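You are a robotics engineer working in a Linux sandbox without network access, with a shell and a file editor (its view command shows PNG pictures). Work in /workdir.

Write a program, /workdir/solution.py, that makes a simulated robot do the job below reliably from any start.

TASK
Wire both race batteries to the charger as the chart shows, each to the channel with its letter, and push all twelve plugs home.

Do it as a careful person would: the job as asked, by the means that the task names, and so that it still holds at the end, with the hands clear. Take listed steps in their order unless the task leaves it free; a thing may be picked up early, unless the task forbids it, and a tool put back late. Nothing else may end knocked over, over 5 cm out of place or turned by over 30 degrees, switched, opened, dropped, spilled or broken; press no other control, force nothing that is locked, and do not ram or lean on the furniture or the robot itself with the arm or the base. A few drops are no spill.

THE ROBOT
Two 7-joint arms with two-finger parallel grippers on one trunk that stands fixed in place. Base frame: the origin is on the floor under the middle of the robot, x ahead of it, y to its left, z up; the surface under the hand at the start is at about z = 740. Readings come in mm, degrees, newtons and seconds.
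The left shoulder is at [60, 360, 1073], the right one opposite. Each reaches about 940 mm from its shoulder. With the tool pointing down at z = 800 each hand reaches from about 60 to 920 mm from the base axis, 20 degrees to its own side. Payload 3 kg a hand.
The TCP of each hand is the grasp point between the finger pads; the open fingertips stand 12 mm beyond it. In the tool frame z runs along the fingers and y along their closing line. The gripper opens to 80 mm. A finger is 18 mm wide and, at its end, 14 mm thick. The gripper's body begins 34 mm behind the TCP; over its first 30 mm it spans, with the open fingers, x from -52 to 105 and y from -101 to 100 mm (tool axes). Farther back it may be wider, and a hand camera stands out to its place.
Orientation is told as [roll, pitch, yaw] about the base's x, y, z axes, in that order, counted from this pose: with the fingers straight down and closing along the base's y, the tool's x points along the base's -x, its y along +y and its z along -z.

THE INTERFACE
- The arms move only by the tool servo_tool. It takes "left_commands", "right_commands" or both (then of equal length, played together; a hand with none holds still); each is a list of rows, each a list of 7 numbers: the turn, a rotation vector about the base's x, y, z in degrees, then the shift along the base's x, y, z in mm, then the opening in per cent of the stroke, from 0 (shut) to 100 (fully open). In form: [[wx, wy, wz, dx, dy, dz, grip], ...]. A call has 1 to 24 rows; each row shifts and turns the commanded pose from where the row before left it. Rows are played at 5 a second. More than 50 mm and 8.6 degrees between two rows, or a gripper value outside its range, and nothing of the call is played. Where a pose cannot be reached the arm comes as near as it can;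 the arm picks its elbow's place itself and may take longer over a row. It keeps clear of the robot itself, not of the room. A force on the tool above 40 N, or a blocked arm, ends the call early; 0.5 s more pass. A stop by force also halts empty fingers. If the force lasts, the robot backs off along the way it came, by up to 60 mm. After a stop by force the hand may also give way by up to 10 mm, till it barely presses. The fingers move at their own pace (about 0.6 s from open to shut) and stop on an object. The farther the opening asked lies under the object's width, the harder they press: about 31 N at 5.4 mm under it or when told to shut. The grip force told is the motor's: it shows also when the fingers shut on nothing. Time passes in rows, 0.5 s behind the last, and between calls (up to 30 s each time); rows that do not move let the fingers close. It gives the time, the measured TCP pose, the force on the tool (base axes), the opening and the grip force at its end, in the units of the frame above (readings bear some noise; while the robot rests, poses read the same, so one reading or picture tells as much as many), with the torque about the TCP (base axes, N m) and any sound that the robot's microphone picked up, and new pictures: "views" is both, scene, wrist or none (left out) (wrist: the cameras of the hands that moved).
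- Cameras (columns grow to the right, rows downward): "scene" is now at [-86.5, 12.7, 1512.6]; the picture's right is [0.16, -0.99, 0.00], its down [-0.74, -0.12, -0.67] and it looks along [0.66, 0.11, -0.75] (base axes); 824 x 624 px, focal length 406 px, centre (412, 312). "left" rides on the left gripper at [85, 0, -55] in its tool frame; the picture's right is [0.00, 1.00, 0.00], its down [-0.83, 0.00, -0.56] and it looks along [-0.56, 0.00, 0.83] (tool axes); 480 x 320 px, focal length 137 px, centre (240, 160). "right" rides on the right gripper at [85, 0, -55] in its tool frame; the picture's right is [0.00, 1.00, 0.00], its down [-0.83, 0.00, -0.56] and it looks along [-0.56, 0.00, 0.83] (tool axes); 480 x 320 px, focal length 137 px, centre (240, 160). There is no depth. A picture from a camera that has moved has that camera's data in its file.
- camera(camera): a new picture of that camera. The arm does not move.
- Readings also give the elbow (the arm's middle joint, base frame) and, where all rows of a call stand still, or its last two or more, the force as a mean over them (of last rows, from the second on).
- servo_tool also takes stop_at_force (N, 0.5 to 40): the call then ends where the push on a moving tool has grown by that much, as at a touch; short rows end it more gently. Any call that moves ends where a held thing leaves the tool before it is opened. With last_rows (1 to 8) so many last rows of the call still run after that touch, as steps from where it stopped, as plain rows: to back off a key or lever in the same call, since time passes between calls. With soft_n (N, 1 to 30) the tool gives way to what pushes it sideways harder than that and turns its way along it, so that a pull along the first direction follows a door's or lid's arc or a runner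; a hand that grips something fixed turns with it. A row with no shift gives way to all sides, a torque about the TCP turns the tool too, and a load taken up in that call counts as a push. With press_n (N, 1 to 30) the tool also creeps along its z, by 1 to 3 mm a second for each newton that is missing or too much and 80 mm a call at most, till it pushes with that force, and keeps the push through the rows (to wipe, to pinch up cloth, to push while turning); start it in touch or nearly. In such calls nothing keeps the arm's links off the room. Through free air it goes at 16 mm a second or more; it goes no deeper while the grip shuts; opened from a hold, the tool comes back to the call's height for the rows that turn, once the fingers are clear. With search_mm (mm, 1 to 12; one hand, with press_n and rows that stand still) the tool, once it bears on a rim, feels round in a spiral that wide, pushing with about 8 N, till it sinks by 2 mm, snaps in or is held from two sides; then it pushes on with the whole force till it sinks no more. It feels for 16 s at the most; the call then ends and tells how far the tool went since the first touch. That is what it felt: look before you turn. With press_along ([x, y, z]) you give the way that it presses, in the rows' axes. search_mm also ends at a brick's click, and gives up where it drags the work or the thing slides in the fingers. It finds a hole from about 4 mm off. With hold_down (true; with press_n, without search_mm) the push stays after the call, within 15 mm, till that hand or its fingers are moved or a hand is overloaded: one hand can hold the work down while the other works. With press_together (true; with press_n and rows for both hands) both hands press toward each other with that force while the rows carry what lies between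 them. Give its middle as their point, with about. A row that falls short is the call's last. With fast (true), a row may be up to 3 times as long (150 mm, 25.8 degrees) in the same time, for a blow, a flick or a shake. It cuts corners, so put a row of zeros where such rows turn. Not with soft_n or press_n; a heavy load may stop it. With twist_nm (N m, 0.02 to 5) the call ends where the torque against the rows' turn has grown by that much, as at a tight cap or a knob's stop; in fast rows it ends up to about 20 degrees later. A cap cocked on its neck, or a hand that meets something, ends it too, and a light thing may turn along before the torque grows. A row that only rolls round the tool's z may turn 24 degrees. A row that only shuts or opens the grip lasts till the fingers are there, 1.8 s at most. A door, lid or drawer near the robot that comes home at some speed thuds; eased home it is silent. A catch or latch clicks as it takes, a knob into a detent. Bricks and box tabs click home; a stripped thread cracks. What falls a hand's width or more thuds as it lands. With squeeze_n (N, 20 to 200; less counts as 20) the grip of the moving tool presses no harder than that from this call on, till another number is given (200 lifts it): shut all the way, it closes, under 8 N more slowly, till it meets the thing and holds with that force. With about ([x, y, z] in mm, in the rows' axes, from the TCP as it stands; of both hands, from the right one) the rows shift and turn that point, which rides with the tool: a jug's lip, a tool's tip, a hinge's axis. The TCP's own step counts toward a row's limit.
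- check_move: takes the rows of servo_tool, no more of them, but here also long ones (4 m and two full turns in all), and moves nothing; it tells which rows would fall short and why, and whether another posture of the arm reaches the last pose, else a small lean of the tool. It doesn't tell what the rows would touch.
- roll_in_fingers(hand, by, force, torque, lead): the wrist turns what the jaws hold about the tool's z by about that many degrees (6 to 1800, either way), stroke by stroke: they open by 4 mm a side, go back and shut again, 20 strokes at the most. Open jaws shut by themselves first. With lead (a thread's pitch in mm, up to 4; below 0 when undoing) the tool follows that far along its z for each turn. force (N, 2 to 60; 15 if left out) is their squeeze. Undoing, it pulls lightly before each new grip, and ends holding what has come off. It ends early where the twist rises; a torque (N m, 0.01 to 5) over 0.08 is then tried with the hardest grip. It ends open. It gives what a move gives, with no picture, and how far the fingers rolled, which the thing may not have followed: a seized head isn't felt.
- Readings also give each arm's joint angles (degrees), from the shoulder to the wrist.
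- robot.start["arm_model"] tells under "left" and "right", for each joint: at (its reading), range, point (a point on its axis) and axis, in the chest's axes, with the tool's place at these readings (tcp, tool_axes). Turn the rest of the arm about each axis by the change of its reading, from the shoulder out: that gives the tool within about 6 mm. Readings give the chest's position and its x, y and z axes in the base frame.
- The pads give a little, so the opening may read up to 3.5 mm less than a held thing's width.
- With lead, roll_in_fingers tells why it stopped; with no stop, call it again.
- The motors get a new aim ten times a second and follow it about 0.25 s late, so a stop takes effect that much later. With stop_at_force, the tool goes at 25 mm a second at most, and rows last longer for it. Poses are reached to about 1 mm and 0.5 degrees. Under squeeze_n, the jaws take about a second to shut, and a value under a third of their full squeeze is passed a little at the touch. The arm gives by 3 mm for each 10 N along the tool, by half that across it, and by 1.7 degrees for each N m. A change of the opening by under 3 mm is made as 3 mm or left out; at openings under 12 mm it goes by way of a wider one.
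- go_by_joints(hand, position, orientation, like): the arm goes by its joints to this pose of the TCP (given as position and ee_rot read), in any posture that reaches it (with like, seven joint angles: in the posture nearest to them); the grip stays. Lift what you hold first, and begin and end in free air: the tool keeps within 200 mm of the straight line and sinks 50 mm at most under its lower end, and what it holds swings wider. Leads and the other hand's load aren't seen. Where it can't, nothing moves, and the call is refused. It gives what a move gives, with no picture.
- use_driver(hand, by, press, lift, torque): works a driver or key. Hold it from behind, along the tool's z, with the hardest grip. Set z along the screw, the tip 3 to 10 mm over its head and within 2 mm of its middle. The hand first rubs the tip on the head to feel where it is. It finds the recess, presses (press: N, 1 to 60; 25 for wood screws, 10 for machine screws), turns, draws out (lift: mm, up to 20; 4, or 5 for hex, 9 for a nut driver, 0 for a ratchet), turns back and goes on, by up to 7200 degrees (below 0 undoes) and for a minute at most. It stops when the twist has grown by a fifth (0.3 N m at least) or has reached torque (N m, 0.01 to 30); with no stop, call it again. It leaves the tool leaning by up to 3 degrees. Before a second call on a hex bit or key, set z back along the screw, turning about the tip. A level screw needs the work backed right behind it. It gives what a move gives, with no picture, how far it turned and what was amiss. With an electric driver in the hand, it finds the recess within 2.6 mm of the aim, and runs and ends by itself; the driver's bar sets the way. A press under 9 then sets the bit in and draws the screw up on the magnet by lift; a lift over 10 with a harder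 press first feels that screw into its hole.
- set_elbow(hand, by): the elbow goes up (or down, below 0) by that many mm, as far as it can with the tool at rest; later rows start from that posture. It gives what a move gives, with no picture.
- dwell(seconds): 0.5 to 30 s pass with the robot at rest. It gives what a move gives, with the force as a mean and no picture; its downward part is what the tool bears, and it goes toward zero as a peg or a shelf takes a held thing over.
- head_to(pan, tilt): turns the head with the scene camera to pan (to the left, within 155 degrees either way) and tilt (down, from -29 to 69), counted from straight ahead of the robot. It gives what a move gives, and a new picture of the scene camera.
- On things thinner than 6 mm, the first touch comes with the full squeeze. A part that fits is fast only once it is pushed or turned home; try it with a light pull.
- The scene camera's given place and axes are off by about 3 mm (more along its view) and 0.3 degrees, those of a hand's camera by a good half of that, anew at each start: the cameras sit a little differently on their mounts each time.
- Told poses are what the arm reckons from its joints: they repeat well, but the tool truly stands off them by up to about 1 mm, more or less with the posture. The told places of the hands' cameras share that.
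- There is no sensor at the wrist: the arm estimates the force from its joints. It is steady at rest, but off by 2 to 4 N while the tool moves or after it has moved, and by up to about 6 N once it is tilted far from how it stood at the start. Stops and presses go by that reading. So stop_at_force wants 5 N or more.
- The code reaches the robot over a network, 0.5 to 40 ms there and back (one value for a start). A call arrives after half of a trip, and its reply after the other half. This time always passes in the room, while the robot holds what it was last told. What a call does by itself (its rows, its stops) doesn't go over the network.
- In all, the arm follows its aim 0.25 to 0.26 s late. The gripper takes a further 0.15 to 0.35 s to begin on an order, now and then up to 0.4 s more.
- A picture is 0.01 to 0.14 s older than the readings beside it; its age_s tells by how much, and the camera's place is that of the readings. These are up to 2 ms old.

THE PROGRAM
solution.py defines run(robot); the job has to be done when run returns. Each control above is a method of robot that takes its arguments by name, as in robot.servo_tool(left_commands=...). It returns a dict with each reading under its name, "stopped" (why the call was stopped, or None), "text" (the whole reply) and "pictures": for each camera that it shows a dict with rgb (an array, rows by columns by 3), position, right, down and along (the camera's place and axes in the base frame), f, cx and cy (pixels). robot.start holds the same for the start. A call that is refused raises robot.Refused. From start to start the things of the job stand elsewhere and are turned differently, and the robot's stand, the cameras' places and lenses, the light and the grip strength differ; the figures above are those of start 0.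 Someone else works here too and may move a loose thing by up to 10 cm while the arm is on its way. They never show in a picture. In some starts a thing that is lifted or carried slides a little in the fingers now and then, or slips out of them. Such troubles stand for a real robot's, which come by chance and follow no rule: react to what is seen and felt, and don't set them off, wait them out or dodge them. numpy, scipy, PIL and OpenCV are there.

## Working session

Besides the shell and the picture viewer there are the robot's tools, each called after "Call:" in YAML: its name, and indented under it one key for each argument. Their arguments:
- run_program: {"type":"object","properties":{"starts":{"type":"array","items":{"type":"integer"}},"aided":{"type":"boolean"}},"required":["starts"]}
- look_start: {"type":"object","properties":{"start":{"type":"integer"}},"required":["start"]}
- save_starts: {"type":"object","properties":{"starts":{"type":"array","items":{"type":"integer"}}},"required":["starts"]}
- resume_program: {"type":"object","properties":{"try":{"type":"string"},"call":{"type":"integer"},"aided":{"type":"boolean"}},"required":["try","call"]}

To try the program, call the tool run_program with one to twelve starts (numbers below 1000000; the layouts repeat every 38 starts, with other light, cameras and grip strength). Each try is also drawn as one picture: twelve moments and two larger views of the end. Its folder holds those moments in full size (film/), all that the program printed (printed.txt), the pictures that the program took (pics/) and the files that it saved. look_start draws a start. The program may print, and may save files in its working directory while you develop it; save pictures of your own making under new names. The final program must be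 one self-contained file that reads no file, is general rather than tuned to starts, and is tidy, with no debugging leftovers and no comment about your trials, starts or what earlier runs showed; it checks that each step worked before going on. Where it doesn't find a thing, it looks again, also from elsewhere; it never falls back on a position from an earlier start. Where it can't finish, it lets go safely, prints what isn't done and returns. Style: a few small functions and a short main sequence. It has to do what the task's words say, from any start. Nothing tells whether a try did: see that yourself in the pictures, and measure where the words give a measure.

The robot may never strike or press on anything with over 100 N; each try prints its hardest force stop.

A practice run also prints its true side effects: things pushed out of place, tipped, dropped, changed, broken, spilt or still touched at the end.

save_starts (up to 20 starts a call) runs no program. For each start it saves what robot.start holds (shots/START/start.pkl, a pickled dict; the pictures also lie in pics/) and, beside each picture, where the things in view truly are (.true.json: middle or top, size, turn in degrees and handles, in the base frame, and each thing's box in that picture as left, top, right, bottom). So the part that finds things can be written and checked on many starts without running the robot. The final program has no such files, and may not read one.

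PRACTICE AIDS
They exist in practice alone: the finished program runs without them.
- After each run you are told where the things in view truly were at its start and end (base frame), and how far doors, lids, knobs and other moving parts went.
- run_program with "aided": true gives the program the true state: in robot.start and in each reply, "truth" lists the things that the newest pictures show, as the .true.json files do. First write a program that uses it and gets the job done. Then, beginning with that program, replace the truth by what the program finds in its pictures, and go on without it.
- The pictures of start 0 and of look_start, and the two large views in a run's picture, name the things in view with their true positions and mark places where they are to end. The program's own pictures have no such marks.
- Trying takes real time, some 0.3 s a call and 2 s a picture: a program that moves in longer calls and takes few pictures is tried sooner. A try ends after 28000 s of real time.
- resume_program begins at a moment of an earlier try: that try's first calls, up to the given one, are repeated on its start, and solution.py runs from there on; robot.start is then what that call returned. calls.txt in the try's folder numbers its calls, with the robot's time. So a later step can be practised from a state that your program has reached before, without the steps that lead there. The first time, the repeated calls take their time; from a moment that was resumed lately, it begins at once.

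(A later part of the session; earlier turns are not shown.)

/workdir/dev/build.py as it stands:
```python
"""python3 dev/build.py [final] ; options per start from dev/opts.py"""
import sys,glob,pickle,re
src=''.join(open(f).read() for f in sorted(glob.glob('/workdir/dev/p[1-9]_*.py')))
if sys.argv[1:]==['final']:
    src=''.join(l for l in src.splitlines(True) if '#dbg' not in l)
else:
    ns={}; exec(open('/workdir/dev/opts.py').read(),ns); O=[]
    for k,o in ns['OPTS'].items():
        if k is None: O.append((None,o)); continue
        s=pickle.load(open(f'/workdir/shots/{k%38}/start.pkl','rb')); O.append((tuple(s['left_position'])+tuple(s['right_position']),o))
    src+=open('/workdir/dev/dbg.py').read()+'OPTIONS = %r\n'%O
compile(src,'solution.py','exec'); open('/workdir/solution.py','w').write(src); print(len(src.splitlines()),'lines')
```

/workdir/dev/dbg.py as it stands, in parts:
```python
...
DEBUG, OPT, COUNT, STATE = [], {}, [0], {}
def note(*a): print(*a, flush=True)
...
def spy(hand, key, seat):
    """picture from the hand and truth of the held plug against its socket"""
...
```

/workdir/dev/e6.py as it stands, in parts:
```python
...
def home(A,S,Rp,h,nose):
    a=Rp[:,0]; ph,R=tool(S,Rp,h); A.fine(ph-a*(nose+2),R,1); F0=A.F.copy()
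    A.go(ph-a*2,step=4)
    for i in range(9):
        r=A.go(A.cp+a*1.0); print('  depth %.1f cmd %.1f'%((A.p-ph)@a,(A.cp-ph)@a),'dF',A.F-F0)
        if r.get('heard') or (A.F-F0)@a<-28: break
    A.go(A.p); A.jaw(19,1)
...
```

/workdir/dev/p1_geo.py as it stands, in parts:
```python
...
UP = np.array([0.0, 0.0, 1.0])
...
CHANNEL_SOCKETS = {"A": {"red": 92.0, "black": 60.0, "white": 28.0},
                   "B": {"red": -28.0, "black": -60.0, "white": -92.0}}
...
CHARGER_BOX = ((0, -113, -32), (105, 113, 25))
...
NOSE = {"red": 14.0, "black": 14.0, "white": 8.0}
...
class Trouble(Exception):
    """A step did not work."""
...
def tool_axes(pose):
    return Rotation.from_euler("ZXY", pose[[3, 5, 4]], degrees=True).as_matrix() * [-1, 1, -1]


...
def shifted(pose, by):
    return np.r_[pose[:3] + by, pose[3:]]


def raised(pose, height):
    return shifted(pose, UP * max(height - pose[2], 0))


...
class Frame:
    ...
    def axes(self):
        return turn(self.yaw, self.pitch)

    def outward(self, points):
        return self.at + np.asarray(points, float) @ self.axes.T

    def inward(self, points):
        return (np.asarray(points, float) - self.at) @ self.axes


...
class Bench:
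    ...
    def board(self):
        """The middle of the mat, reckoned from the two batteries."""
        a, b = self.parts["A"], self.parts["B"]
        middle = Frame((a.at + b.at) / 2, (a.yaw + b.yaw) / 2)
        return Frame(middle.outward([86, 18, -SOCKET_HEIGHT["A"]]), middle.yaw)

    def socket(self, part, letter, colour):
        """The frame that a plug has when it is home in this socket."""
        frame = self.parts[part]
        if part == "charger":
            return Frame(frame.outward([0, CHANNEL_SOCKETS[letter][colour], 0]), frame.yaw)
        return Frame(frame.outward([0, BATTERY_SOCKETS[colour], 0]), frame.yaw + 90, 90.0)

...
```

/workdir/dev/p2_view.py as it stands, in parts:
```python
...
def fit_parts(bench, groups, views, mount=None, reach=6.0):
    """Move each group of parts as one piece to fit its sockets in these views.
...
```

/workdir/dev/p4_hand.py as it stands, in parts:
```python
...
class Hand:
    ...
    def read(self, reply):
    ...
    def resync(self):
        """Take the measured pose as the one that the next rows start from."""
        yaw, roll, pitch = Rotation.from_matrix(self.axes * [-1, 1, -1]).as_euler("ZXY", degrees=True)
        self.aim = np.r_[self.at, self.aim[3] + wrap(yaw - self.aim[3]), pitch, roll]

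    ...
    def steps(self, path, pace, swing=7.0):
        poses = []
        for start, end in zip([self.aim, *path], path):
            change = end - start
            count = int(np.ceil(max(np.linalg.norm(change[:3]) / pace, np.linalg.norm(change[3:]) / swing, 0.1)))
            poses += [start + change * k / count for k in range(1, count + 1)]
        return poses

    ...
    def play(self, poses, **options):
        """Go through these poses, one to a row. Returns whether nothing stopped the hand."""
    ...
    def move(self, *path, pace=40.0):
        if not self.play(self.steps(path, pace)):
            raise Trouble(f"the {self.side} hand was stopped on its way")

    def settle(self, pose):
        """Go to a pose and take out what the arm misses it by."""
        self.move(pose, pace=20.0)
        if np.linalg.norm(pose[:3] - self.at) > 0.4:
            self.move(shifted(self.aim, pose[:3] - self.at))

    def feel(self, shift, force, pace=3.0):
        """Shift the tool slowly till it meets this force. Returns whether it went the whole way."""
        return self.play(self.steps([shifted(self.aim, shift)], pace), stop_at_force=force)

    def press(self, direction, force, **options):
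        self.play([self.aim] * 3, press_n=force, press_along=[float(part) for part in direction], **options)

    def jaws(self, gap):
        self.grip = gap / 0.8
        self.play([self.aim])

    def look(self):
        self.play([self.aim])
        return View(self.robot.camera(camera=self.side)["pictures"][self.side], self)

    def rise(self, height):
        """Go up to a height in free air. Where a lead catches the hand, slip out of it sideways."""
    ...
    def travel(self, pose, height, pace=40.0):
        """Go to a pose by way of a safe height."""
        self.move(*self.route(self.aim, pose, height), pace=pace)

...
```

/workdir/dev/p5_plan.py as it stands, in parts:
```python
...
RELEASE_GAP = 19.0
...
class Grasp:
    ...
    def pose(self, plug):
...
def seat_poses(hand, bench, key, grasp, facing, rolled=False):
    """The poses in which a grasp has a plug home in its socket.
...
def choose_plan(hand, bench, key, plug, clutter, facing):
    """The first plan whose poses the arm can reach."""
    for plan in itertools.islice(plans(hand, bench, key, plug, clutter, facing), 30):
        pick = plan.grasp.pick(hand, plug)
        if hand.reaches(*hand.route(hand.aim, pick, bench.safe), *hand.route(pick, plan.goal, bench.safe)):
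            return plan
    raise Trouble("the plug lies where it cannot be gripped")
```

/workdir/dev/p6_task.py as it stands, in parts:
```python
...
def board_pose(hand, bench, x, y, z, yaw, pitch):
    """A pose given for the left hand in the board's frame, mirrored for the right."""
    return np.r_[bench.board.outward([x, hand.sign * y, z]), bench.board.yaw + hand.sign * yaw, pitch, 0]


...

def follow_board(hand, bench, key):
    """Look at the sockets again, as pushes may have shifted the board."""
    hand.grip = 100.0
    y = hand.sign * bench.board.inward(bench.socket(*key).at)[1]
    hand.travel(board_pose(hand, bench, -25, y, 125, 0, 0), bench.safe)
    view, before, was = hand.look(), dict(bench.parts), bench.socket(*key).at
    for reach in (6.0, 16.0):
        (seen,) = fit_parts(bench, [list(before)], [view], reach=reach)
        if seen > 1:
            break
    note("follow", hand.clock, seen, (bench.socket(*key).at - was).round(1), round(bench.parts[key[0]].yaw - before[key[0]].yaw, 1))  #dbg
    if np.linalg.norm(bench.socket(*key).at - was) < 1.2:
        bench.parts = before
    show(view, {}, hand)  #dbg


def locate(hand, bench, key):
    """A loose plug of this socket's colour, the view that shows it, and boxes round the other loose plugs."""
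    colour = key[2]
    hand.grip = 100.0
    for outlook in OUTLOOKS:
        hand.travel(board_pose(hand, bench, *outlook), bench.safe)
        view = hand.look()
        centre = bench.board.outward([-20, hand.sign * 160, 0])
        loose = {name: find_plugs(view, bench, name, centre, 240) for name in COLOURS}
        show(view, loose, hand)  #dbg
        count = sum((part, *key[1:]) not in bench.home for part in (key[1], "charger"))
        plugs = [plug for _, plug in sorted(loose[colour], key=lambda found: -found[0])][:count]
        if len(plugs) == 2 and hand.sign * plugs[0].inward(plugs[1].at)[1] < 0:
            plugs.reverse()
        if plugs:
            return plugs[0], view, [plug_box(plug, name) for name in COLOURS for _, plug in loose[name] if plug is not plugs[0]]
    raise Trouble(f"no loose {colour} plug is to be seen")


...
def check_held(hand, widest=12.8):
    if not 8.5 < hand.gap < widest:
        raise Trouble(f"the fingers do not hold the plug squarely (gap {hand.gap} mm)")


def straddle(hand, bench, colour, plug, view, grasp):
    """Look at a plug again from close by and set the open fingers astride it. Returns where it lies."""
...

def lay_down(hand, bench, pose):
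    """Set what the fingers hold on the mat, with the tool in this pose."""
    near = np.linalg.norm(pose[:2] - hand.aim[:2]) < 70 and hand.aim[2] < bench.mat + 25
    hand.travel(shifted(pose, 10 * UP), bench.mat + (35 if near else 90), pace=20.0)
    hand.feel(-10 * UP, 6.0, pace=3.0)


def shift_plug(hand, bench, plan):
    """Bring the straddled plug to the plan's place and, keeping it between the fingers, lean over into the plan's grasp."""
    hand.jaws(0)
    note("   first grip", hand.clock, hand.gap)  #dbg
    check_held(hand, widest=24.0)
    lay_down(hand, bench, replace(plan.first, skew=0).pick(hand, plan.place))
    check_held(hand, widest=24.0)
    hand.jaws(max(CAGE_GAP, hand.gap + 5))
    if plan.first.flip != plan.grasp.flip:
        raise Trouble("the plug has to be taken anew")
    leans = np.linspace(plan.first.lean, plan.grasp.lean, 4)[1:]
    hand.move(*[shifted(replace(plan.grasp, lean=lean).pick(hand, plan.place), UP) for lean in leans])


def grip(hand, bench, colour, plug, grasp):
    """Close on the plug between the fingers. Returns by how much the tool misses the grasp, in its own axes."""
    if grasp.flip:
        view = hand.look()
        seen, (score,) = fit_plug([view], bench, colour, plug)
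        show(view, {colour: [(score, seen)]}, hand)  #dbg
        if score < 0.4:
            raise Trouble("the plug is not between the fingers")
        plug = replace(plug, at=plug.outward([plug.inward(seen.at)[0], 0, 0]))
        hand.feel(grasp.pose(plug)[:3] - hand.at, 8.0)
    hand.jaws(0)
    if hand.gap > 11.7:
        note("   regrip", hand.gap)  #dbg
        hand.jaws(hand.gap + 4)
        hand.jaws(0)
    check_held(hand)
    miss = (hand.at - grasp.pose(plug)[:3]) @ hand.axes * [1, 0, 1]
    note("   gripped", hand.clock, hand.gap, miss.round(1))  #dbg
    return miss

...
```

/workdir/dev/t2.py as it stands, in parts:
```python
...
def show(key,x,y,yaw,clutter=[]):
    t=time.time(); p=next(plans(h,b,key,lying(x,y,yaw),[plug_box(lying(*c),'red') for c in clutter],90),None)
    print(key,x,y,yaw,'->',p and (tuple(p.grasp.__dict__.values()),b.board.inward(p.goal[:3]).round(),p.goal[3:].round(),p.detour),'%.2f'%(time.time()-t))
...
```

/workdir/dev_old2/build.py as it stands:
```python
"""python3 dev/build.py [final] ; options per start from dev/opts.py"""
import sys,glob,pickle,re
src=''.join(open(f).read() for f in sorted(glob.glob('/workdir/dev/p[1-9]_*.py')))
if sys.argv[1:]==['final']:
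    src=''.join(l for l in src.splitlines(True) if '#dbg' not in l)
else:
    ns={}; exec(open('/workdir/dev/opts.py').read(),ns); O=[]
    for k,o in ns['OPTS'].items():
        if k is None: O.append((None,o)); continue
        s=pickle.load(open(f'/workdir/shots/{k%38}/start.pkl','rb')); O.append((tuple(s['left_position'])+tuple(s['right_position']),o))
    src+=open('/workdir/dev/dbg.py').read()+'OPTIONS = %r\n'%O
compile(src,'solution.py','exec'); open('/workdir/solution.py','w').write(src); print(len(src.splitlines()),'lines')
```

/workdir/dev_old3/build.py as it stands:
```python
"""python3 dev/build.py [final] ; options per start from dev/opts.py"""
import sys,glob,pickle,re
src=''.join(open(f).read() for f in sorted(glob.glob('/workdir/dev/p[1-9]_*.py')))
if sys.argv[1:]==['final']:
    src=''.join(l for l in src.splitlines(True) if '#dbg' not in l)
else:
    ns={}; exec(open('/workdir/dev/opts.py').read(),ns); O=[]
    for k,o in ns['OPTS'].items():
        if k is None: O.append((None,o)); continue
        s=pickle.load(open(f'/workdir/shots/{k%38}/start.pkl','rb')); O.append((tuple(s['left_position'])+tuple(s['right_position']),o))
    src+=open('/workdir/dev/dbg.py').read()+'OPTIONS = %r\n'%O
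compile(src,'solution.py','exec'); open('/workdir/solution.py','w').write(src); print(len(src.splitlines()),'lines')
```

```bash
cd /workdir; python3 - <<'EOF'
p='/workdir/dev/p6_task.py'; s=open(p).read()
head=s[:s.index("def follow_board")]
loc=s[s.index("def locate"):s.index("def lay_down")]
new_follow='''def follow_board(hand, bench, key):
    """Look at the sockets again, as pushes may have shifted the board or a battery in its tray."""
    hand.grip = 100.0
    y = hand.sign * bench.board.inward(bench.socket(*key).at)[1]
    hand.travel(board_pose(hand, bench, -25, y, 125, 0, 0), bench.safe)
    view, before, was = hand.look(), dict(bench.parts), bench.socket(*key).at
    for reach in (6.0, 16.0):
        (seen,) = fit_parts(bench, [list(before)], [view], reach=reach)
        if seen > 1:
            break
    if key[0] != "charger":
        fit_parts(bench, [[key[0]]], [view], reach=4.0)
    note("follow", hand.clock, seen, (bench.socket(*key).at - was).round(1), round(bench.parts[key[0]].yaw - before[key[0]].yaw, 1))  #dbg
    if np.linalg.norm(bench.socket(*key).at - was) < 0.8:
        bench.parts = before
    show(view, {}, hand)  #dbg


'''
rest='''def lay_down(hand, bench, pose):
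    """Set what the fingers hold on the mat, with the tool in this pose."""
    hand.travel(shifted(pose, 10 * UP), bench.mat + (45 if hand.aim[2] < bench.mat + 30 else 90), pace=20.0)
    hand.feel(-10 * UP, 6.0, pace=3.0)


def grip(hand, plug, grasp):
    """Close on the plug between the fingers. Returns by how much the tool misses the grasp, in its own axes."""
    hand.jaws(0)
    if hand.gap > 11.7:
        note("   regrip", hand.gap)  #dbg
        hand.jaws(hand.gap + 4)
        hand.jaws(0)
    check_held(hand)
    miss = (hand.at - grasp.pose(plug)[:3]) @ hand.axes * [1, 0, 1]
    note("   gripped", hand.clock, hand.gap, miss.round(1))  #dbg
    return miss


# ---------------------------------------------------------------- seating plugs

def stand_by(helper, bench, key):
    """Wait over the charger's top, as near to this socket as leaves room for the other hand."""
    charger = bench.parts["charger"]
    y = np.clip(CHANNEL_SOCKETS[key[1]][key[2]] + 128 * helper.sign, -100, 100)
    helper.grip = 0.0
    helper.travel(np.r_[charger.outward([40, y, CHARGER_BOX[1][2] + 24]), charger.yaw - 90 * helper.sign, -45, 0], bench.safe + 20)


@contextmanager
def held_down(helper):
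    """While this lasts, the waiting hand bears on the charger so that the pushes do not slide it away."""
    if helper is None:
        yield
        return
    rest = helper.force
    if helper.feel(-16 * UP, 5.0, pace=1.5):
        raise Trouble("the charger's top was not felt")
    for depth in (6, 2, 2, 2):
        helper.play(helper.steps([shifted(helper.aim, -depth * UP)], 1.0))
        if (helper.force - rest) @ UP > 13:
            break
    note("   hold", helper.clock, helper.force - rest)  #dbg
    try:
        yield
    finally:
        helper.play([shifted(helper.aim, 10 * UP), shifted(helper.aim, 25 * UP)])
        helper.resync()


def push_in(hand, axis, rest, end):
    """Push a plug that is in its socket on, in steps that give way sideways, till it clicks or the tool is at the end."""
    for _ in range(16):
        load = hand.force - rest
        if hand.clicked or -load @ axis > 27 or (hand.at - end) @ axis > 0:
            break
        side = load - (load @ axis) * axis
        hand.play([shifted(hand.aim, 1.5 * axis + 0.12 * side * max(1 - 3 / (np.linalg.norm(side) + 0.1), 0))])
        note("     step", (hand.at - end + 5 * axis).round(1), (hand.force - rest).round(1))  #dbg
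    hand.move(shifted(hand.aim, hand.at - hand.aim[:3]))


def push_home(hand, axis, nose, seat):
    """Push the held plug along the axis till it clicks. If it does not, draw it out again."""
    def depth():
        return (hand.at - seat[:3]) @ axis + nose

    hand.clicked = False
    for search in (5.0, 8.0):
        rest = hand.force
        hand.feel((nose - depth()) * axis, 9.0, pace=1.2)
        touch = depth()
        note("   entered", hand.clock, "depth", round(depth(), 1), (hand.at - seat[:3]).round(1))  #dbg
        if not hand.clicked and (touch < 2.8 or search > 5):
            hand.press(axis, 9.0, search_mm=search)
            note("   searched", hand.clock, "depth", round(depth(), 1), (hand.at - seat[:3]).round(1), (hand.force - rest).round(1))  #dbg
        if depth() > min(touch + 2, 2.8):
            push_in(hand, axis, rest, seat[:3] + 5 * axis)
        note("   pushed", hand.clock, hand.clicked, (hand.at - seat[:3]).round(1), hand.gap)  #dbg
        if hand.clicked:
            return True
        spy(hand, None, seat)  #dbg
        hand.move(shifted(hand.aim, hand.at - hand.aim[:3] - (max(depth(), 0) + 6) * axis), pace=3.0)
        spy(hand, None, seat)  #dbg
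        if hand.gap < 8.5:
            break
        hand.settle(shifted(seat, -(nose + 6) * axis))
    return False


def insert(hand, helper, bench, key, seat):
    """Carry the held plug to its socket and push it home. Returns whether it clicked."""
    axis, nose = bench.socket(*key).axes[:, 0], NOSE[key[2]]
    before = shifted(seat, -(nose + 6) * axis)
    over = shifted(before, 45 * UP - 6 * axis)
    lifted = raised(hand.aim, bench.mat + 85)
    ahead = max(bench.board.inward(lifted[:3])[0] + 30, 0) if key[0] == "charger" else 0
    hand.move(lifted, shifted(lifted, -ahead * bench.board.axes[:, 0]), over, pace=25.0)
    check_held(hand)
    hand.move(shifted(before, -6 * axis), pace=15.0)
    hand.settle(before)
    check_held(hand)
    spy(hand, key, seat)  #dbg
    with held_down(helper):
        return push_home(hand, axis, nose, seat)


def let_go(hand, bench):
    hand.jaws(RELEASE_GAP)
    hand.feel(-(25 if abs(hand.aim[4]) < 30 else 60) * hand.axes[:, 2], 9.0, pace=5.0)
    hand.rise(bench.safe)


def try_plug(hand, helper, bench, key, facing):
    """Find a plug, grip it and put it home, or else on a better place; if it does not go home, lay it down again."""
    colour = key[2]
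    plug, view, clutter = locate(hand, bench, key)
    plan = choose_plan(hand, bench, key, plug, clutter, facing)
    note("plan", key, tuple(plan.grasp.__dict__.values()), bench.board.inward(plan.goal[:3]).round(), plan.goal[3:].round(), plan.detour)  #dbg
    plug = straddle(hand, bench, colour, plug, view, plan.grasp)
    if plan.detour:
        hand.jaws(0)
        check_held(hand, widest=24.0)
        lay_down(hand, bench, plan.goal)
        return
    miss = grip(hand, plug, plan.grasp)
    pick, seats = hand.aim, [plan.goal]
    if key[0] != "charger" and colour == "white" and hand.gap < 10.5:
        seats = seat_poses(hand, bench, key, replace(plan.grasp, skew=0), facing, rolled=True) + seats
    try:
        if not any(insert(hand, helper, bench, key, shifted(seat, tool_axes(seat) @ miss)) for seat in seats):
            raise Trouble("the plug did not click home")
    except Trouble:
        if hand.gap > 1.5:
            lay_down(hand, bench, pick)
        raise
    bench.home.add(key)
    let_go(hand, bench)


def connect(hand, helper, bench, key):
    shaken = bool(bench.home)
    for facing in (90, 90, 135, 135, 180, 90)[:OPT.get("tries", 6)]:
        try:
            if shaken:
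                follow_board(hand, bench, key)
            if helper:
                stand_by(helper, bench, key)
            try_plug(hand, helper, bench, key, facing)
            shaken = False
        except Trouble as trouble:
            print(f"{key[2]} plug of {key[1]}: {trouble}")
            shaken = True
        if key in bench.home:
            return
        hand.jaws(26)
        hand.rise(bench.safe)


'''
tail=s[s.index("ORDER = "):]
open(p,'w').write(head+new_follow+loc+rest+tail)
EOF
cat > dev/opts.py <<'EOF'
OPTS={k:{'sides':'A' if k%2 else 'B','tries':3} for k in range(1,13)}
EOF
python3 dev/build.py
```

```text
1085 lines
```

Call:
run_program:
  starts: [1,2,3,4,5,6,7,8]
  aided: true

```text
start 1: the program ran to its end; ended at 464 s after 263 calls; force stops 0; side effects: duo plus lead a x on the floor; duo plus lead a y on the floor; picture: runs/019_start1/film.png
truly, at the start (base frame, mm): red lead middle [588.0, 271.0, 752.0]; red plug middle [569.0, 177.0, 754.0], turned -179.0 degrees; red plug middle [611.0, 178.0, 754.0], turned -179.0 degrees; white lead middle [686.0, 272.0, 752.0]; white plug middle [667.0, 181.0, 754.0], turned -179.0 degrees; white plug middle [709.0, 182.0, 754.0], turned -179.0 degrees; black lead middle [784.0, 274.0, 752.0]; black plug middle [765.0, 180.0, 754.0], turned -179.0 degrees; black plug middle [807.0, 180.0, 754.0], turned -179.0 degrees; black lead middle [597.0, -345.0, 752.0]; black plug middle [574.0, -252.0, 754.0], turned 1.0 degrees; black plug middle [616.0, -251.0, 754.0], turned 1.0 degrees; red lead middle [695.0, -344.0, 752.0]; red plug middle [672.0, -251.0, 754.0], turned 1.0 degrees; red plug middle [714.0, -250.0, 754.0], turned 1.0 degrees; white lead middle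 [792.0, -343.0, 752.0]
truly, at the end (base frame, mm): red lead middle [406.0, 360.0, 5.0]; white lead middle [636.0, 201.0, 768.0]; white plug middle [662.0, 126.0, 756.0], turned -9.0 degrees; white plug middle [695.0, 164.0, 759.0], turned 151.0 degrees; black lead middle [654.0, -49.0, 790.0]; black plug middle [723.0, 12.0, 781.0], turned -90.0 degrees; black plug middle [615.0, -16.0, 784.0], turned 73.0 degrees; black lead middle [603.0, -350.0, 752.0]; black plug middle [582.0, -254.0, 754.0], turned 0.0 degrees; black plug middle [627.0, -258.0, 754.0], turned 0.0 degrees; red lead middle [697.0, -347.0, 752.0]; red plug middle [681.0, -254.0, 754.0], turned -4.0 degrees; red plug middle [722.0, -253.0, 754.0], turned -3.0 degrees; white lead middle [809.0, -346.0, 752.0]; white plug middle [780.0, -256.0, 754.0], turned 3.0 degrees; white plug middle [843.0, -255.0, 754.0], turned -8.0 degrees
9 174 5) h-89 p0 e(0 0 -2) | w 0.85 (-8 215 6) h-32 p0 e(-1 3 -5)
   short [681.6  11.7 873.9 -90.   25.    0. ] [688.   25.  873.5] 9.5
red plug of A: the left hand was stopped on its way
follow 420.7 7 [-0.1  0.4  0. ] -0.0
  see#37 420.7 
  see#38 426.8 w 0.62 (-40 174 5) h-90 p0 e(-0 -0 -2) | w 0.85 (-9 214 5) h-28 p0 e(-2 2 -5)
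  see#39 432.7 w 0.82 (-39 175 5) h-92 p-0 e(1 1 -2)
  see#40 438.6 w 0.51 (-40 173 5) h-92 p1 e(-0 -1 -2) | w 0.62 (-9 210 5) h-20 p0 e(-3 -2 -5)
  see#41 444.2 w 0.89 (-39 175 5) h-90 p0 e(0 1 -2) | w 0.84 (-8 216 5) h-32 p0 e(-2 4 -5)
   short [681.6  11.7 873.9 -90.   25.    0. ] [687.8  26.  873.6] 9.3
red plug of A: the left hand was stopped on its way
follow 460.3 9 [-0.3  0.6  0. ] -0.3
  see#42 460.3 
home: 2 missing: [('A', 'A', 'red'), ('A', 'A', 'white'), ('B', 'B', 'red'), ('B', 'B', 'black'), ('B', 'B', 'white'), ('charger', 'A', 'red'), ('charger', 'A', 'white'), ('charger', 'B', 'red'), ('charger', 'B', 'black'), ('charger', 'B', 'white')]

start 2: the program ran to its end; ended at 446 s after 276 calls; force stops 0; side effects: none; picture: runs/019_start2/film.png
truly, at the start (base frame, mm): red lead middle [589.0, 257.0, 752.0]; red plug middle [568.0, 163.0, 754.0], turned 180.0 degrees; red plug middle [610.0, 163.0, 754.0], turned 180.0 degrees; white lead middle [687.0, 257.0, 752.0]; white plug middle [666.0, 166.0, 754.0], turned 180.0 degrees; white plug middle [708.0, 166.0, 754.0], turned 180.0 degrees; black lead middle [785.0, 256.0, 752.0]; black plug middle [764.0, 163.0, 754.0], turned 180.0 degrees; black plug middle [806.0, 163.0, 754.0], turned 180.0 degrees; black lead middle [588.0, -360.0, 752.0]; black plug middle [567.0, -266.0, 754.0], turned 0.0 degrees; black plug middle [609.0, -266.0, 754.0], turned 0.0 degrees; red lead middle [686.0, -360.0, 752.0]; red plug middle [665.0, -266.0, 754.0], turned 0.0 degrees; red plug middle [707.0, -266.0, 754.0], turned 0.0 degrees; white lead middle [784.0, -360.0, 752.0]
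truly, at the end (base frame, mm): red lead middle [589.0, 256.0, 752.0]; red plug middle [569.0, 163.0, 754.0], turned -180.0 degrees; red plug middle [611.0, 163.0, 754.0], turned -180.0 degrees; white lead middle [687.0, 257.0, 752.0]; white plug middle [667.0, 166.0, 754.0], turned -180.0 degrees; white plug middle [709.0, 166.0, 754.0], turned -180.0 degrees; black lead middle [785.0, 256.0, 752.0]; black plug middle [765.0, 163.0, 754.0], turned 179.0 degrees; black plug middle [807.0, 162.0, 754.0], turned 180.0 degrees; black lead middle [616.0, -177.0, 788.0]; black plug middle [704.0, -113.0, 781.0], turned -90.0 degrees; black plug middle [690.0, -253.0, 755.0], turned -120.0 degrees; red lead middle [597.0, -65.0, 796.0]; red plug middle [703.0, -80.0, 781.0], turned -90.0 degrees; red plug middle [595.0, -121.0, 784.0], turned 121.0 degrees; white lead middle [588.0, -136.0, 792.0]
3.7]
     step [-0.5  0.5  0.3] [-8.5 -2.   1.2]
     step [1.  0.5 0.2] [-6.  -1.9 -1.7]
   pushed 342.2 True [1.1 0.4 0.2] 11.2
follow 355.3 3 [ 0.2 -0.5  0. ] 0.0
  see#24 355.3 
  see#25 359.9 b 0.67 (13 -201 5) h-31 p0 e(-1 -0 -1)
plan ('B', 'B', 'black') (-15, False, 8, 0, 0.0) [  -2. -202.   19.] [-0. 15.  8.] True
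  see#26 368.8 b 0.86 (14 -201 3) h-31 p6 e(-0 -0 -3)
  see#27 388.2 b 0.71 (11 -199 5) h-31 p0 e(0 -0 -1)
plan ('B', 'B', 'black') (-15, False, 8, 0, 0.0) [ -12. -212.   19.] [-0. 15.  8.] True
  see#28 397.4 b 0.84 (12 -198 2) h-31 p0 e(1 0 -4)
  see#29 416.6 b 0.88 (-1 -211 5) h-37 p-0 e(-0 -0 -1)
plan ('B', 'B', 'black') (0, False, 8, 0, 0.0) [  -2. -202.   17.] [-0.  0.  8.] True
  see#30 425.2 b 0.82 (-1 -211 3) h-38 p-1 e(-0 -0 -3)
follow 443.2 4 [ 0.  -0.8  0. ] -0.0
  see#31 443.2 
home: 5 missing: [('A', 'A', 'red'), ('A', 'A', 'black'), ('A', 'A', 'white'), ('B', 'B', 'black'), ('charger', 'A', 'red'), ('charger', 'A', 'black'), ('charger', 'A', 'white')]

start 3: the program ran to its end; ended at 484 s after 304 calls; force stops 0; side effects: none; picture: runs/019_start3/film.png
truly, at the start (base frame, mm): red lead middle [614.0, 287.0, 752.0]; red plug middle [593.0, 193.0, 754.0], turned -180.0 degrees; red plug middle [635.0, 193.0, 754.0], turned -180.0 degrees; white lead middle [712.0, 287.0, 752.0]; white plug middle [691.0, 196.0, 754.0], turned -180.0 degrees; white plug middle [733.0, 196.0, 754.0], turned -180.0 degrees; black lead middle [810.0, 287.0, 752.0]; black plug middle [789.0, 193.0, 754.0], turned -180.0 degrees; black plug middle [831.0, 193.0, 754.0], turned -180.0 degrees; black lead middle [615.0, -330.0, 752.0]; black plug middle [594.0, -236.0, 754.0], turned 0.0 degrees; black plug middle [636.0, -236.0, 754.0], turned 0.0 degrees; red lead middle [713.0, -330.0, 752.0]; red plug middle [692.0, -236.0, 754.0], turned 0.0 degrees; red plug middle [734.0, -236.0, 754.0], turned 0.0 degrees; white lead middle [811.0, -329.0, 752.0]
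truly, at the end (base frame, mm): red lead middle [620.0, 39.0, 797.0]; red plug middle [729.0, 70.0, 781.0], turned -90.0 degrees; red plug middle [621.0, 75.0, 784.0], turned 4.0 degrees; white lead middle [639.0, 75.0, 776.0]; white plug middle [727.0, 6.0, 781.0], turned -91.0 degrees; white plug middle [717.0, 153.0, 759.0], turned -72.0 degrees; black lead middle [659.0, -24.0, 792.0]; black plug middle [730.0, 38.0, 781.0], turned -90.0 degrees; black plug middle [621.0, 11.0, 784.0], turned 72.0 degrees; black lead middle [615.0, -330.0, 752.0]; black plug middle [594.0, -236.0, 754.0], turned 0.0 degrees; black plug middle [636.0, -236.0, 754.0], turned 0.0 degrees; red lead middle [713.0, -330.0, 752.0]; red plug middle [692.0, -236.0, 754.0], turned 0.0 degrees; red plug middle [734.0, -236.0, 754.0], turned 0.0 degrees; white lead middle [811.0, -330.0, 752.0]
41 211 5) h36 p0 e(-0 0 0) | w 0.97 (8 173 5) h23 p-0 e(-1 -1 -4)
plan ('A', 'A', 'red') (20, False, 0.0, 0, 0.0) [-86. 105.  42.] [90. 67.  0.] False
  see#35 448.1 r 0.79 (-41 211 6) h36 p-1 e(-0 0 0)
   gripped 452.7 11.6 [0.2 0.  0.1]
  see#36 459.7 
   held: truth-want [-0. -0. -1.] tilt 4 yaw 7.0
   entered 462.4 depth 1.5 [-0.3 -0.8 12.5]
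  ! left 465.1 heard None row 3 (left hand): it sank and bears again, or is held from two sides; the [621.7  84.  796.9] [ 2.  -1.5 -2. ]
   searched 465.1 depth 8.4 [-0.1 -0.5  5.6] [ 0.  -0.9  2.1]
     step [-0.1 -0.5  5.6] [-1.4  0.2  7.5]
     step [-0.1 -0.4  5.6] [-2.1  0.3  9.5]
     step [ 0.  -0.4  4.8] [-3.2  1.1 12.9]
     step [ 0.1 -0.3  1.6] [-2.1  0.9  7.5]
   pushed 468.8 True [ 0.1 -0.4  1.3] 11.3
follow 481.1 5 [ 0.8 -0.5  0. ] -0.1
  see#37 481.1 
home: 5 missing: [('A', 'A', 'white'), ('B', 'B', 'red'), ('B', 'B', 'black'), ('B', 'B', 'white'), ('charger', 'B', 'red'), ('charger', 'B', 'black'), ('charger', 'B', 'white')]

start 4: the program ran to its end; ended at 522 s after 305 calls; force stops 1, the hardest at 40 N; side effects: none; picture: runs/019_start4/film.png
truly, at the start (base frame, mm): red lead middle [649.0, 338.0, 752.0]; red plug middle [630.0, 244.0, 754.0], turned -179.0 degrees; red plug middle [672.0, 245.0, 754.0], turned -179.0 degrees; white lead middle [747.0, 340.0, 752.0]; white plug middle [728.0, 249.0, 754.0], turned -179.0 degrees; white plug middle [770.0, 250.0, 754.0], turned -179.0 degrees; black lead middle [845.0, 342.0, 752.0]; black plug middle [826.0, 248.0, 754.0], turned -179.0 degrees; black plug middle [868.0, 249.0, 754.0], turned -179.0 degrees; black lead middle [661.0, -278.0, 752.0]; black plug middle [638.0, -185.0, 754.0], turned 1.0 degrees; black plug middle [680.0, -184.0, 754.0], turned 1.0 degrees; red lead middle [759.0, -276.0, 752.0]; red plug middle [736.0, -183.0, 754.0], turned 1.0 degrees; red plug middle [778.0, -182.0, 754.0], turned 1.0 degrees; white lead middle [857.0, -274.0, 752.0]
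truly, at the end (base frame, mm): red lead middle [641.0, 332.0, 751.0]; red plug middle [577.0, 258.0, 748.0], turned 142.0 degrees; red plug middle [598.0, 253.0, 754.0], turned 137.0 degrees; white lead middle [719.0, 301.0, 752.0]; white plug middle [639.0, 250.0, 755.0], turned 137.0 degrees; white plug middle [694.0, 206.0, 754.0], turned 153.0 degrees; black lead middle [825.0, 344.0, 752.0]; black plug middle [760.0, 263.0, 754.0], turned 153.0 degrees; black plug middle [838.0, 248.0, 754.0], turned 171.0 degrees; black lead middle [652.0, -60.0, 768.0]; black plug middle [770.0, -28.0, 781.0], turned -89.0 degrees; black plug middle [672.0, -172.0, 755.0], turned -145.0 degrees; red lead middle [704.0, -82.0, 776.0]; red plug middle [769.0, 3.0, 781.0], turned -86.0 degrees; red plug middle [705.0, -175.0, 757.0], turned -40.0 degrees; white lead middle [771.0, -271.0, 753.0]
8]
     step [-0.7 -0.3 -6.4] [-0.4  0.5  0.2]
   pushed 479.9 False [-0.7 -0.1 -6.2] 11.0
  see#44 479.9 
   held: truth-want [ 1. -0.  1.] tilt 3 yaw 131.0
  see#45 482.2 
   held: truth-want [ 0. -1.  1.] tilt 3 yaw 131.0
   entered 487.6 depth 14.6 [ 0.1  0.3 -0.6]
  ! right 496.5 heard None row 3 (right hand): the force on the tool passed its limit at 40 N (the re [ 656.6 -103.6  778.4] [ 1.6  2.4 -0.6]
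   searched 496.5 depth 24.8 [ -0.4   3.1 -10.8] [-1.7 -2.8  0.9]
   pushed 497.2 False [ -0.5   3.1 -10.8] 11.0
  see#46 497.2 
   held: truth-want [1. 1. 1.] tilt 4 yaw 134.0
  see#47 499.9 
   held: truth-want [ 0. -0.  0.] tilt 4 yaw 134.0
black plug of B: the plug did not click home
follow 518.5 5 [-0.2 -0.1  0. ] 0.0
  see#48 518.5 
home: 2 missing: [('A', 'A', 'red'), ('A', 'A', 'black'), ('A', 'A', 'white'), ('B', 'B', 'red'), ('B', 'B', 'black'), ('B', 'B', 'white'), ('charger', 'A', 'red'), ('charger', 'A', 'black'), ('charger', 'A', 'white'), ('charger', 'B', 'white')]

start 5: the program ran to its end; ended at 425 s after 249 calls; force stops 0; side effects: none; picture: runs/019_start5/film.png
truly, at the start (base frame, mm): red lead middle [650.0, 284.0, 752.0]; red plug middle [629.0, 191.0, 754.0], turned -180.0 degrees; red plug middle [671.0, 191.0, 754.0], turned 180.0 degrees; white lead middle [748.0, 284.0, 752.0]; white plug middle [727.0, 194.0, 754.0], turned -180.0 degrees; white plug middle [769.0, 194.0, 754.0], turned 180.0 degrees; black lead middle [846.0, 284.0, 752.0]; black plug middle [825.0, 190.0, 754.0], turned -180.0 degrees; black plug middle [867.0, 190.0, 754.0], turned 180.0 degrees; black lead middle [651.0, -332.0, 752.0]; black plug middle [629.0, -238.0, 754.0], turned 0.0 degrees; black plug middle [671.0, -239.0, 754.0], turned 0.0 degrees; red lead middle [748.0, -332.0, 752.0]; red plug middle [727.0, -239.0, 754.0], turned 0.0 degrees; red plug middle [769.0, -239.0, 754.0], turned 0.0 degrees; white lead middle [846.0, -332.0, 752.0]
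truly, at the end (base frame, mm): red lead middle [658.0, 283.0, 752.0]; red plug middle [658.0, 191.0, 756.0], turned -168.0 degrees; red plug middle [674.0, 189.0, 754.0], turned 178.0 degrees; white lead middle [673.0, -19.0, 809.0]; white plug middle [775.0, 2.0, 781.0], turned -90.0 degrees; white plug middle [670.0, 40.0, 787.0], turned -2.0 degrees; black lead middle [693.0, 95.0, 776.0]; black plug middle [751.0, 184.0, 757.0], turned -54.0 degrees; black plug middle [778.0, 34.0, 781.0], turned -92.0 degrees; black lead middle [650.0, -330.0, 752.0]; black plug middle [633.0, -238.0, 754.0], turned -4.0 degrees; black plug middle [671.0, -236.0, 754.0], turned -2.0 degrees; red lead middle [733.0, -325.0, 752.0]; red plug middle [700.0, -235.0, 754.0], turned 7.0 degrees; red plug middle [754.0, -229.0, 754.0], turned -2.0 degrees; white lead middle [836.0, -324.0, 752.0]
ollow 370.6 4 [ 0.  -0.4  0. ] -0.0
  see#27 370.6 
  see#28 379.6 r 0.92 (-101 215 6) h-77 p-0 e(1 1 -1) | r 1.06 (-86 215 6) h-93 p0 e(-0 2 1) | b 1.10 (-9 209 6) h35 p-0 e(-0 -0 -2)
red plug of A: the plug lies where it cannot be gripped
follow 388.1 4 [ 0.3 -0.4  0. ] -0.0
  see#29 388.1 
  see#30 394.2 r 0.91 (-101 215 6) h-77 p-0 e(1 1 -1) | r 1.07 (-86 214 6) h-93 p0 e(-0 2 1) | b 1.11 (-9 209 6) h35 p-0 e(-0 -0 -2)
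red plug of A: the plug lies where it cannot be gripped
follow 402.9 4 [-0.1 -0.3  0. ] 0.0
  see#31 402.9 
  see#32 408.9 r 0.92 (-101 215 6) h-78 p0 e(1 1 -1) | r 1.08 (-87 214 6) h-94 p0 e(-1 2 1) | b 1.08 (-9 209 5) h35 p-0 e(-0 -0 -2)
red plug of A: the plug lies where it cannot be gripped
follow 421.9 6 [-0.1 -0.2  0. ] -0.0
  see#33 421.9 
home: 3 missing: [('A', 'A', 'red'), ('A', 'A', 'black'), ('B', 'B', 'red'), ('B', 'B', 'black'), ('B', 'B', 'white'), ('charger', 'A', 'red'), ('charger', 'B', 'red'), ('charger', 'B', 'black'), ('charger', 'B', 'white')]

start 6: the program ran to its end; ended at 380 s after 243 calls; force stops 0; side effects: none; picture: runs/019_start6/film.png
truly, at the start (base frame, mm): red lead middle [590.0, 355.0, 752.0]; red plug middle [571.0, 261.0, 754.0], turned -179.0 degrees; red plug middle [613.0, 262.0, 754.0], turned -179.0 degrees; white lead middle [688.0, 357.0, 752.0]; white plug middle [669.0, 266.0, 754.0], turned -179.0 degrees; white plug middle [711.0, 267.0, 754.0], turned -179.0 degrees; black lead middle [786.0, 359.0, 752.0]; black plug middle [767.0, 265.0, 754.0], turned -179.0 degrees; black plug middle [809.0, 265.0, 754.0], turned -179.0 degrees; black lead middle [601.0, -261.0, 752.0]; black plug middle [578.0, -168.0, 754.0], turned 1.0 degrees; black plug middle [620.0, -167.0, 754.0], turned 1.0 degrees; red lead middle [699.0, -259.0, 752.0]; red plug middle [676.0, -166.0, 754.0], turned 1.0 degrees; red plug middle [718.0, -165.0, 754.0], turned 1.0 degrees; white lead middle [797.0, -257.0, 752.0]
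truly, at the end (base frame, mm): red lead middle [590.0, 355.0, 752.0]; red plug middle [571.0, 261.0, 754.0], turned -179.0 degrees; red plug middle [613.0, 262.0, 754.0], turned -179.0 degrees; white lead middle [688.0, 357.0, 752.0]; white plug middle [669.0, 266.0, 754.0], turned -179.0 degrees; white plug middle [711.0, 267.0, 754.0], turned -179.0 degrees; black lead middle [786.0, 359.0, 752.0]; black plug middle [767.0, 265.0, 754.0], turned -179.0 degrees; black plug middle [809.0, 266.0, 754.0], turned -178.0 degrees; black lead middle [596.0, -39.0, 792.0]; black plug middle [710.0, -11.0, 781.0], turned -89.0 degrees; black plug middle [605.0, -84.0, 784.0], turned -178.0 degrees; red lead middle [603.0, 31.0, 795.0]; red plug middle [711.0, 21.0, 781.0], turned -89.0 degrees; red plug middle [604.0, -20.0, 784.0], turned 106.0 degrees; white lead middle [613.0, -82.0, 774.0]
  0.] False
  see#25 339.8 b 0.90 (-42 -207 5) h-30 p-4 e(-1 1 0)
   gripped 344.8 10.8 [-0.6  0.  -1.2]
  see#26 351.2 
   held: truth-want [-0.  2. -1.] tilt 4 yaw -179.0
   entered 354.3 depth 4.4 [ 0.  -0.   9.6]
     step [0.  0.7 8.4] [ 0.8 -1.6 -1.2]
     step [0.  0.6 8.2] [ 0.3 -0.7  1.9]
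     step [0.3 0.4 7.9] [-1.2 -0.8  6.4]
     step [0.3 0.4 7.9] [-2.2 -1.2 10.7]
     step [0.3 0.3 7.7] [-3.5 -1.4 13.2]
     step [0.2 0.5 7.2] [-3.3 -1.4 14.3]
     step [0.1 0.1 6.7] [-1.4 -1.4 16.6]
     step [ 0.3 -0.1  6.1] [-1.7 -0.3 17. ]
     step [ 0.4 -0.1  5.8] [-5.7 -3.3 22.9]
     step [ 0.1 -0.2  5.2] [-3.6 -1.5 24. ]
     step [ 0.4 -0.2  4.2] [-3.1 -2.1 23.7]
     step [ 0.2 -0.4  0.7] [-2.6 -3.4 23.7]
   pushed 363.8 True [ 0.2 -0.1  1. ] 10.8
follow 376.7 5 [-0.1  0.4  0. ] -0.1
  see#27 376.7 
home: 5 missing: [('A', 'A', 'red'), ('A', 'A', 'black'), ('A', 'A', 'white'), ('B', 'B', 'white'), ('charger', 'A', 'red'), ('charger', 'A', 'black'), ('charger', 'A', 'white')]

start 7: the program ran to its end; ended at 353 s after 224 calls; force stops 0; side effects: none; picture: runs/019_start7/film.png
truly, at the start (base frame, mm): red lead middle [598.0, 373.0, 752.0]; red plug middle [578.0, 279.0, 754.0], turned 180.0 degrees; red plug middle [620.0, 279.0, 754.0], turned 180.0 degrees; white lead middle [697.0, 373.0, 752.0]; white plug middle [676.0, 282.0, 754.0], turned 180.0 degrees; white plug middle [718.0, 282.0, 754.0], turned 180.0 degrees; black lead middle [794.0, 372.0, 752.0]; black plug middle [774.0, 279.0, 754.0], turned 180.0 degrees; black plug middle [816.0, 279.0, 754.0], turned 180.0 degrees; black lead middle [598.0, -244.0, 752.0]; black plug middle [577.0, -150.0, 754.0], turned 0.0 degrees; black plug middle [619.0, -150.0, 754.0], turned 0.0 degrees; red lead middle [696.0, -244.0, 752.0]; red plug middle [675.0, -150.0, 754.0], turned 0.0 degrees; red plug middle [717.0, -150.0, 754.0], turned 0.0 degrees; white lead middle [794.0, -244.0, 752.0]
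truly, at the end (base frame, mm): red lead middle [598.0, 139.0, 799.0]; red plug middle [712.0, 156.0, 781.0], turned -90.0 degrees; red plug middle [605.0, 161.0, 784.0], turned 5.0 degrees; white lead middle [600.0, 79.0, 780.0]; white plug middle [709.0, 91.0, 781.0], turned -87.0 degrees; white plug middle [605.0, 129.0, 787.0], turned -1.0 degrees; black lead middle [601.0, 107.0, 790.0]; black plug middle [713.0, 124.0, 781.0], turned -90.0 degrees; black plug middle [605.0, 97.0, 785.0], turned 89.0 degrees; black lead middle [598.0, -244.0, 752.0]; black plug middle [577.0, -150.0, 754.0], turned 0.0 degrees; black plug middle [619.0, -150.0, 754.0], turned -1.0 degrees; red lead middle [696.0, -244.0, 752.0]; red plug middle [675.0, -150.0, 754.0], turned 0.0 degrees; red plug middle [717.0, -150.0, 754.0], turned 0.0 degrees; white lead middle [794.0, -244.0, 752.0]
 r 0.91 (-25 186 6) h15 p-0 e(-2 0 -1)
plan ('A', 'A', 'red') (20, False, 0.0, 0, 0.0) [-86. 105.  42.] [90. 67.  0.] False
  see#24 315.6 r 0.88 (-25 186 6) h16 p-2 e(-2 0 -1)
   gripped 320.2 11.6 [-0.3  0.  -0.1]
  see#25 327.7 
   held: truth-want [-0.  0. -2.] tilt 3 yaw 7.0
   entered 329.8 depth -2.0 [-0.1  0.8 16. ]
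  ! left 332.9 heard None row 3 (left hand): it sank and bears again, or is held from two sides; the [604.6 169.  797.1] [-0.8  0.1  3.7]
   searched 332.9 depth 6.9 [ 0.2 -1.1  7.1] [-0.9  0.7  3.3]
     step [ 0.2 -1.1  7.1] [-2.2  0.6  6.5]
     step [ 0.3 -1.   7. ] [-3.2  0.9  9.4]
     step [ 0.3 -1.   6.2] [-4.3 -0.2 13.3]
     step [ 0.4 -0.9  5.9] [-5.  -0.2 14.8]
     step [ 0.5 -1.2  2.4] [-2.6 -0.3  7.4]
   pushed 337.3 True [ 0.6 -1.2  2.3] 10.9
follow 350.2 5 [ 0.6 -0.2  0. ] 0.0
  see#26 350.2 
home: 6 missing: [('B', 'B', 'red'), ('B', 'B', 'black'), ('B', 'B', 'white'), ('charger', 'B', 'red'), ('charger', 'B', 'black'), ('charger', 'B', 'white')]

start 8: the program ran to its end; ended at 524 s after 326 calls; force stops 0; side effects: none; picture: runs/019_start8/film.png
truly, at the start (base frame, mm): red lead middle [595.0, 294.0, 752.0]; red plug middle [574.0, 200.0, 754.0], turned 179.0 degrees; red plug middle [616.0, 200.0, 754.0], turned 179.0 degrees; white lead middle [693.0, 293.0, 752.0]; white plug middle [672.0, 202.0, 754.0], turned 179.0 degrees; white plug middle [714.0, 202.0, 754.0], turned 179.0 degrees; black lead middle [791.0, 292.0, 752.0]; black plug middle [770.0, 198.0, 754.0], turned 179.0 degrees; black plug middle [812.0, 198.0, 754.0], turned 179.0 degrees; black lead middle [590.0, -323.0, 752.0]; black plug middle [569.0, -229.0, 754.0], turned -1.0 degrees; black plug middle [612.0, -229.0, 754.0], turned -1.0 degrees; red lead middle [688.0, -324.0, 752.0]; red plug middle [667.0, -230.0, 754.0], turned -1.0 degrees; red plug middle [709.0, -230.0, 754.0], turned -1.0 degrees; white lead middle [786.0, -324.0, 752.0]
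truly, at the end (base frame, mm): red lead middle [586.0, 298.0, 752.0]; red plug middle [575.0, 201.0, 754.0], turned -178.0 degrees; red plug middle [605.0, 208.0, 754.0], turned 180.0 degrees; white lead middle [694.0, 293.0, 752.0]; white plug middle [672.0, 202.0, 754.0], turned 179.0 degrees; white plug middle [714.0, 202.0, 754.0], turned 179.0 degrees; black lead middle [791.0, 292.0, 752.0]; black plug middle [770.0, 199.0, 754.0], turned 180.0 degrees; black plug middle [812.0, 198.0, 754.0], turned 180.0 degrees; black lead middle [613.0, -149.0, 771.0]; black plug middle [706.0, -76.0, 781.0], turned -90.0 degrees; black plug middle [675.0, -246.0, 759.0], turned -129.0 degrees; red lead middle [603.0, -34.0, 794.0]; red plug middle [706.0, -44.0, 781.0], turned -91.0 degrees; red plug middle [599.0, -82.0, 784.0], turned 105.0 degrees; white lead middle [606.0, -144.0, 767.0]
d: truth-want [-0.  2.  1.] tilt 78 yaw 180.0
black plug of B: the plug did not click home
follow 454.9 5 [1.7 0.7 0. ] 0.2
  see#33 454.9 
  see#34 459.5 b 1.06 (-30 -207 6) h-78 p0 e(-1 1 -7) | w 0.93 (-2 -195 5) h-27 p-0 e(10 -412 0)
plan ('B', 'B', 'black') (-15, False, 8, -15, 0.0) [ -12. -232.   19.] [-0. 15.  8.] True
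  see#35 469.6 b 1.22 (-29 -206 14) h-75 p-13 e(-0 2 2)
black plug of B: the fingers do not hold the plug squarely (gap 0.0 mm)
follow 485.0 5 [-0.1 -0.1  0. ] 0.0
  see#36 485.0 
  see#37 489.5 b 1.01 (-34 -211 6) h-88 p-0 e(-1 0 -4) | w 0.95 (-2 -195 6) h-25 p-0 e(10 -412 0)
plan ('B', 'B', 'black') (-15, False, 8, 0, 0.0) [ -12. -232.   19.] [-0. 15.  8.] True
  see#38 499.8 b 1.11 (-34 -211 9) h-86 p-12 e(-0 0 -1)
follow 520.8 5 [0.  0.3 0. ] -0.0
  see#39 520.8 
home: 4 missing: [('A', 'A', 'red'), ('A', 'A', 'black'), ('A', 'A', 'white'), ('B', 'B', 'black'), ('B', 'B', 'white'), ('charger', 'A', 'red'), ('charger', 'A', 'black'), ('charger', 'A', 'white')]
```

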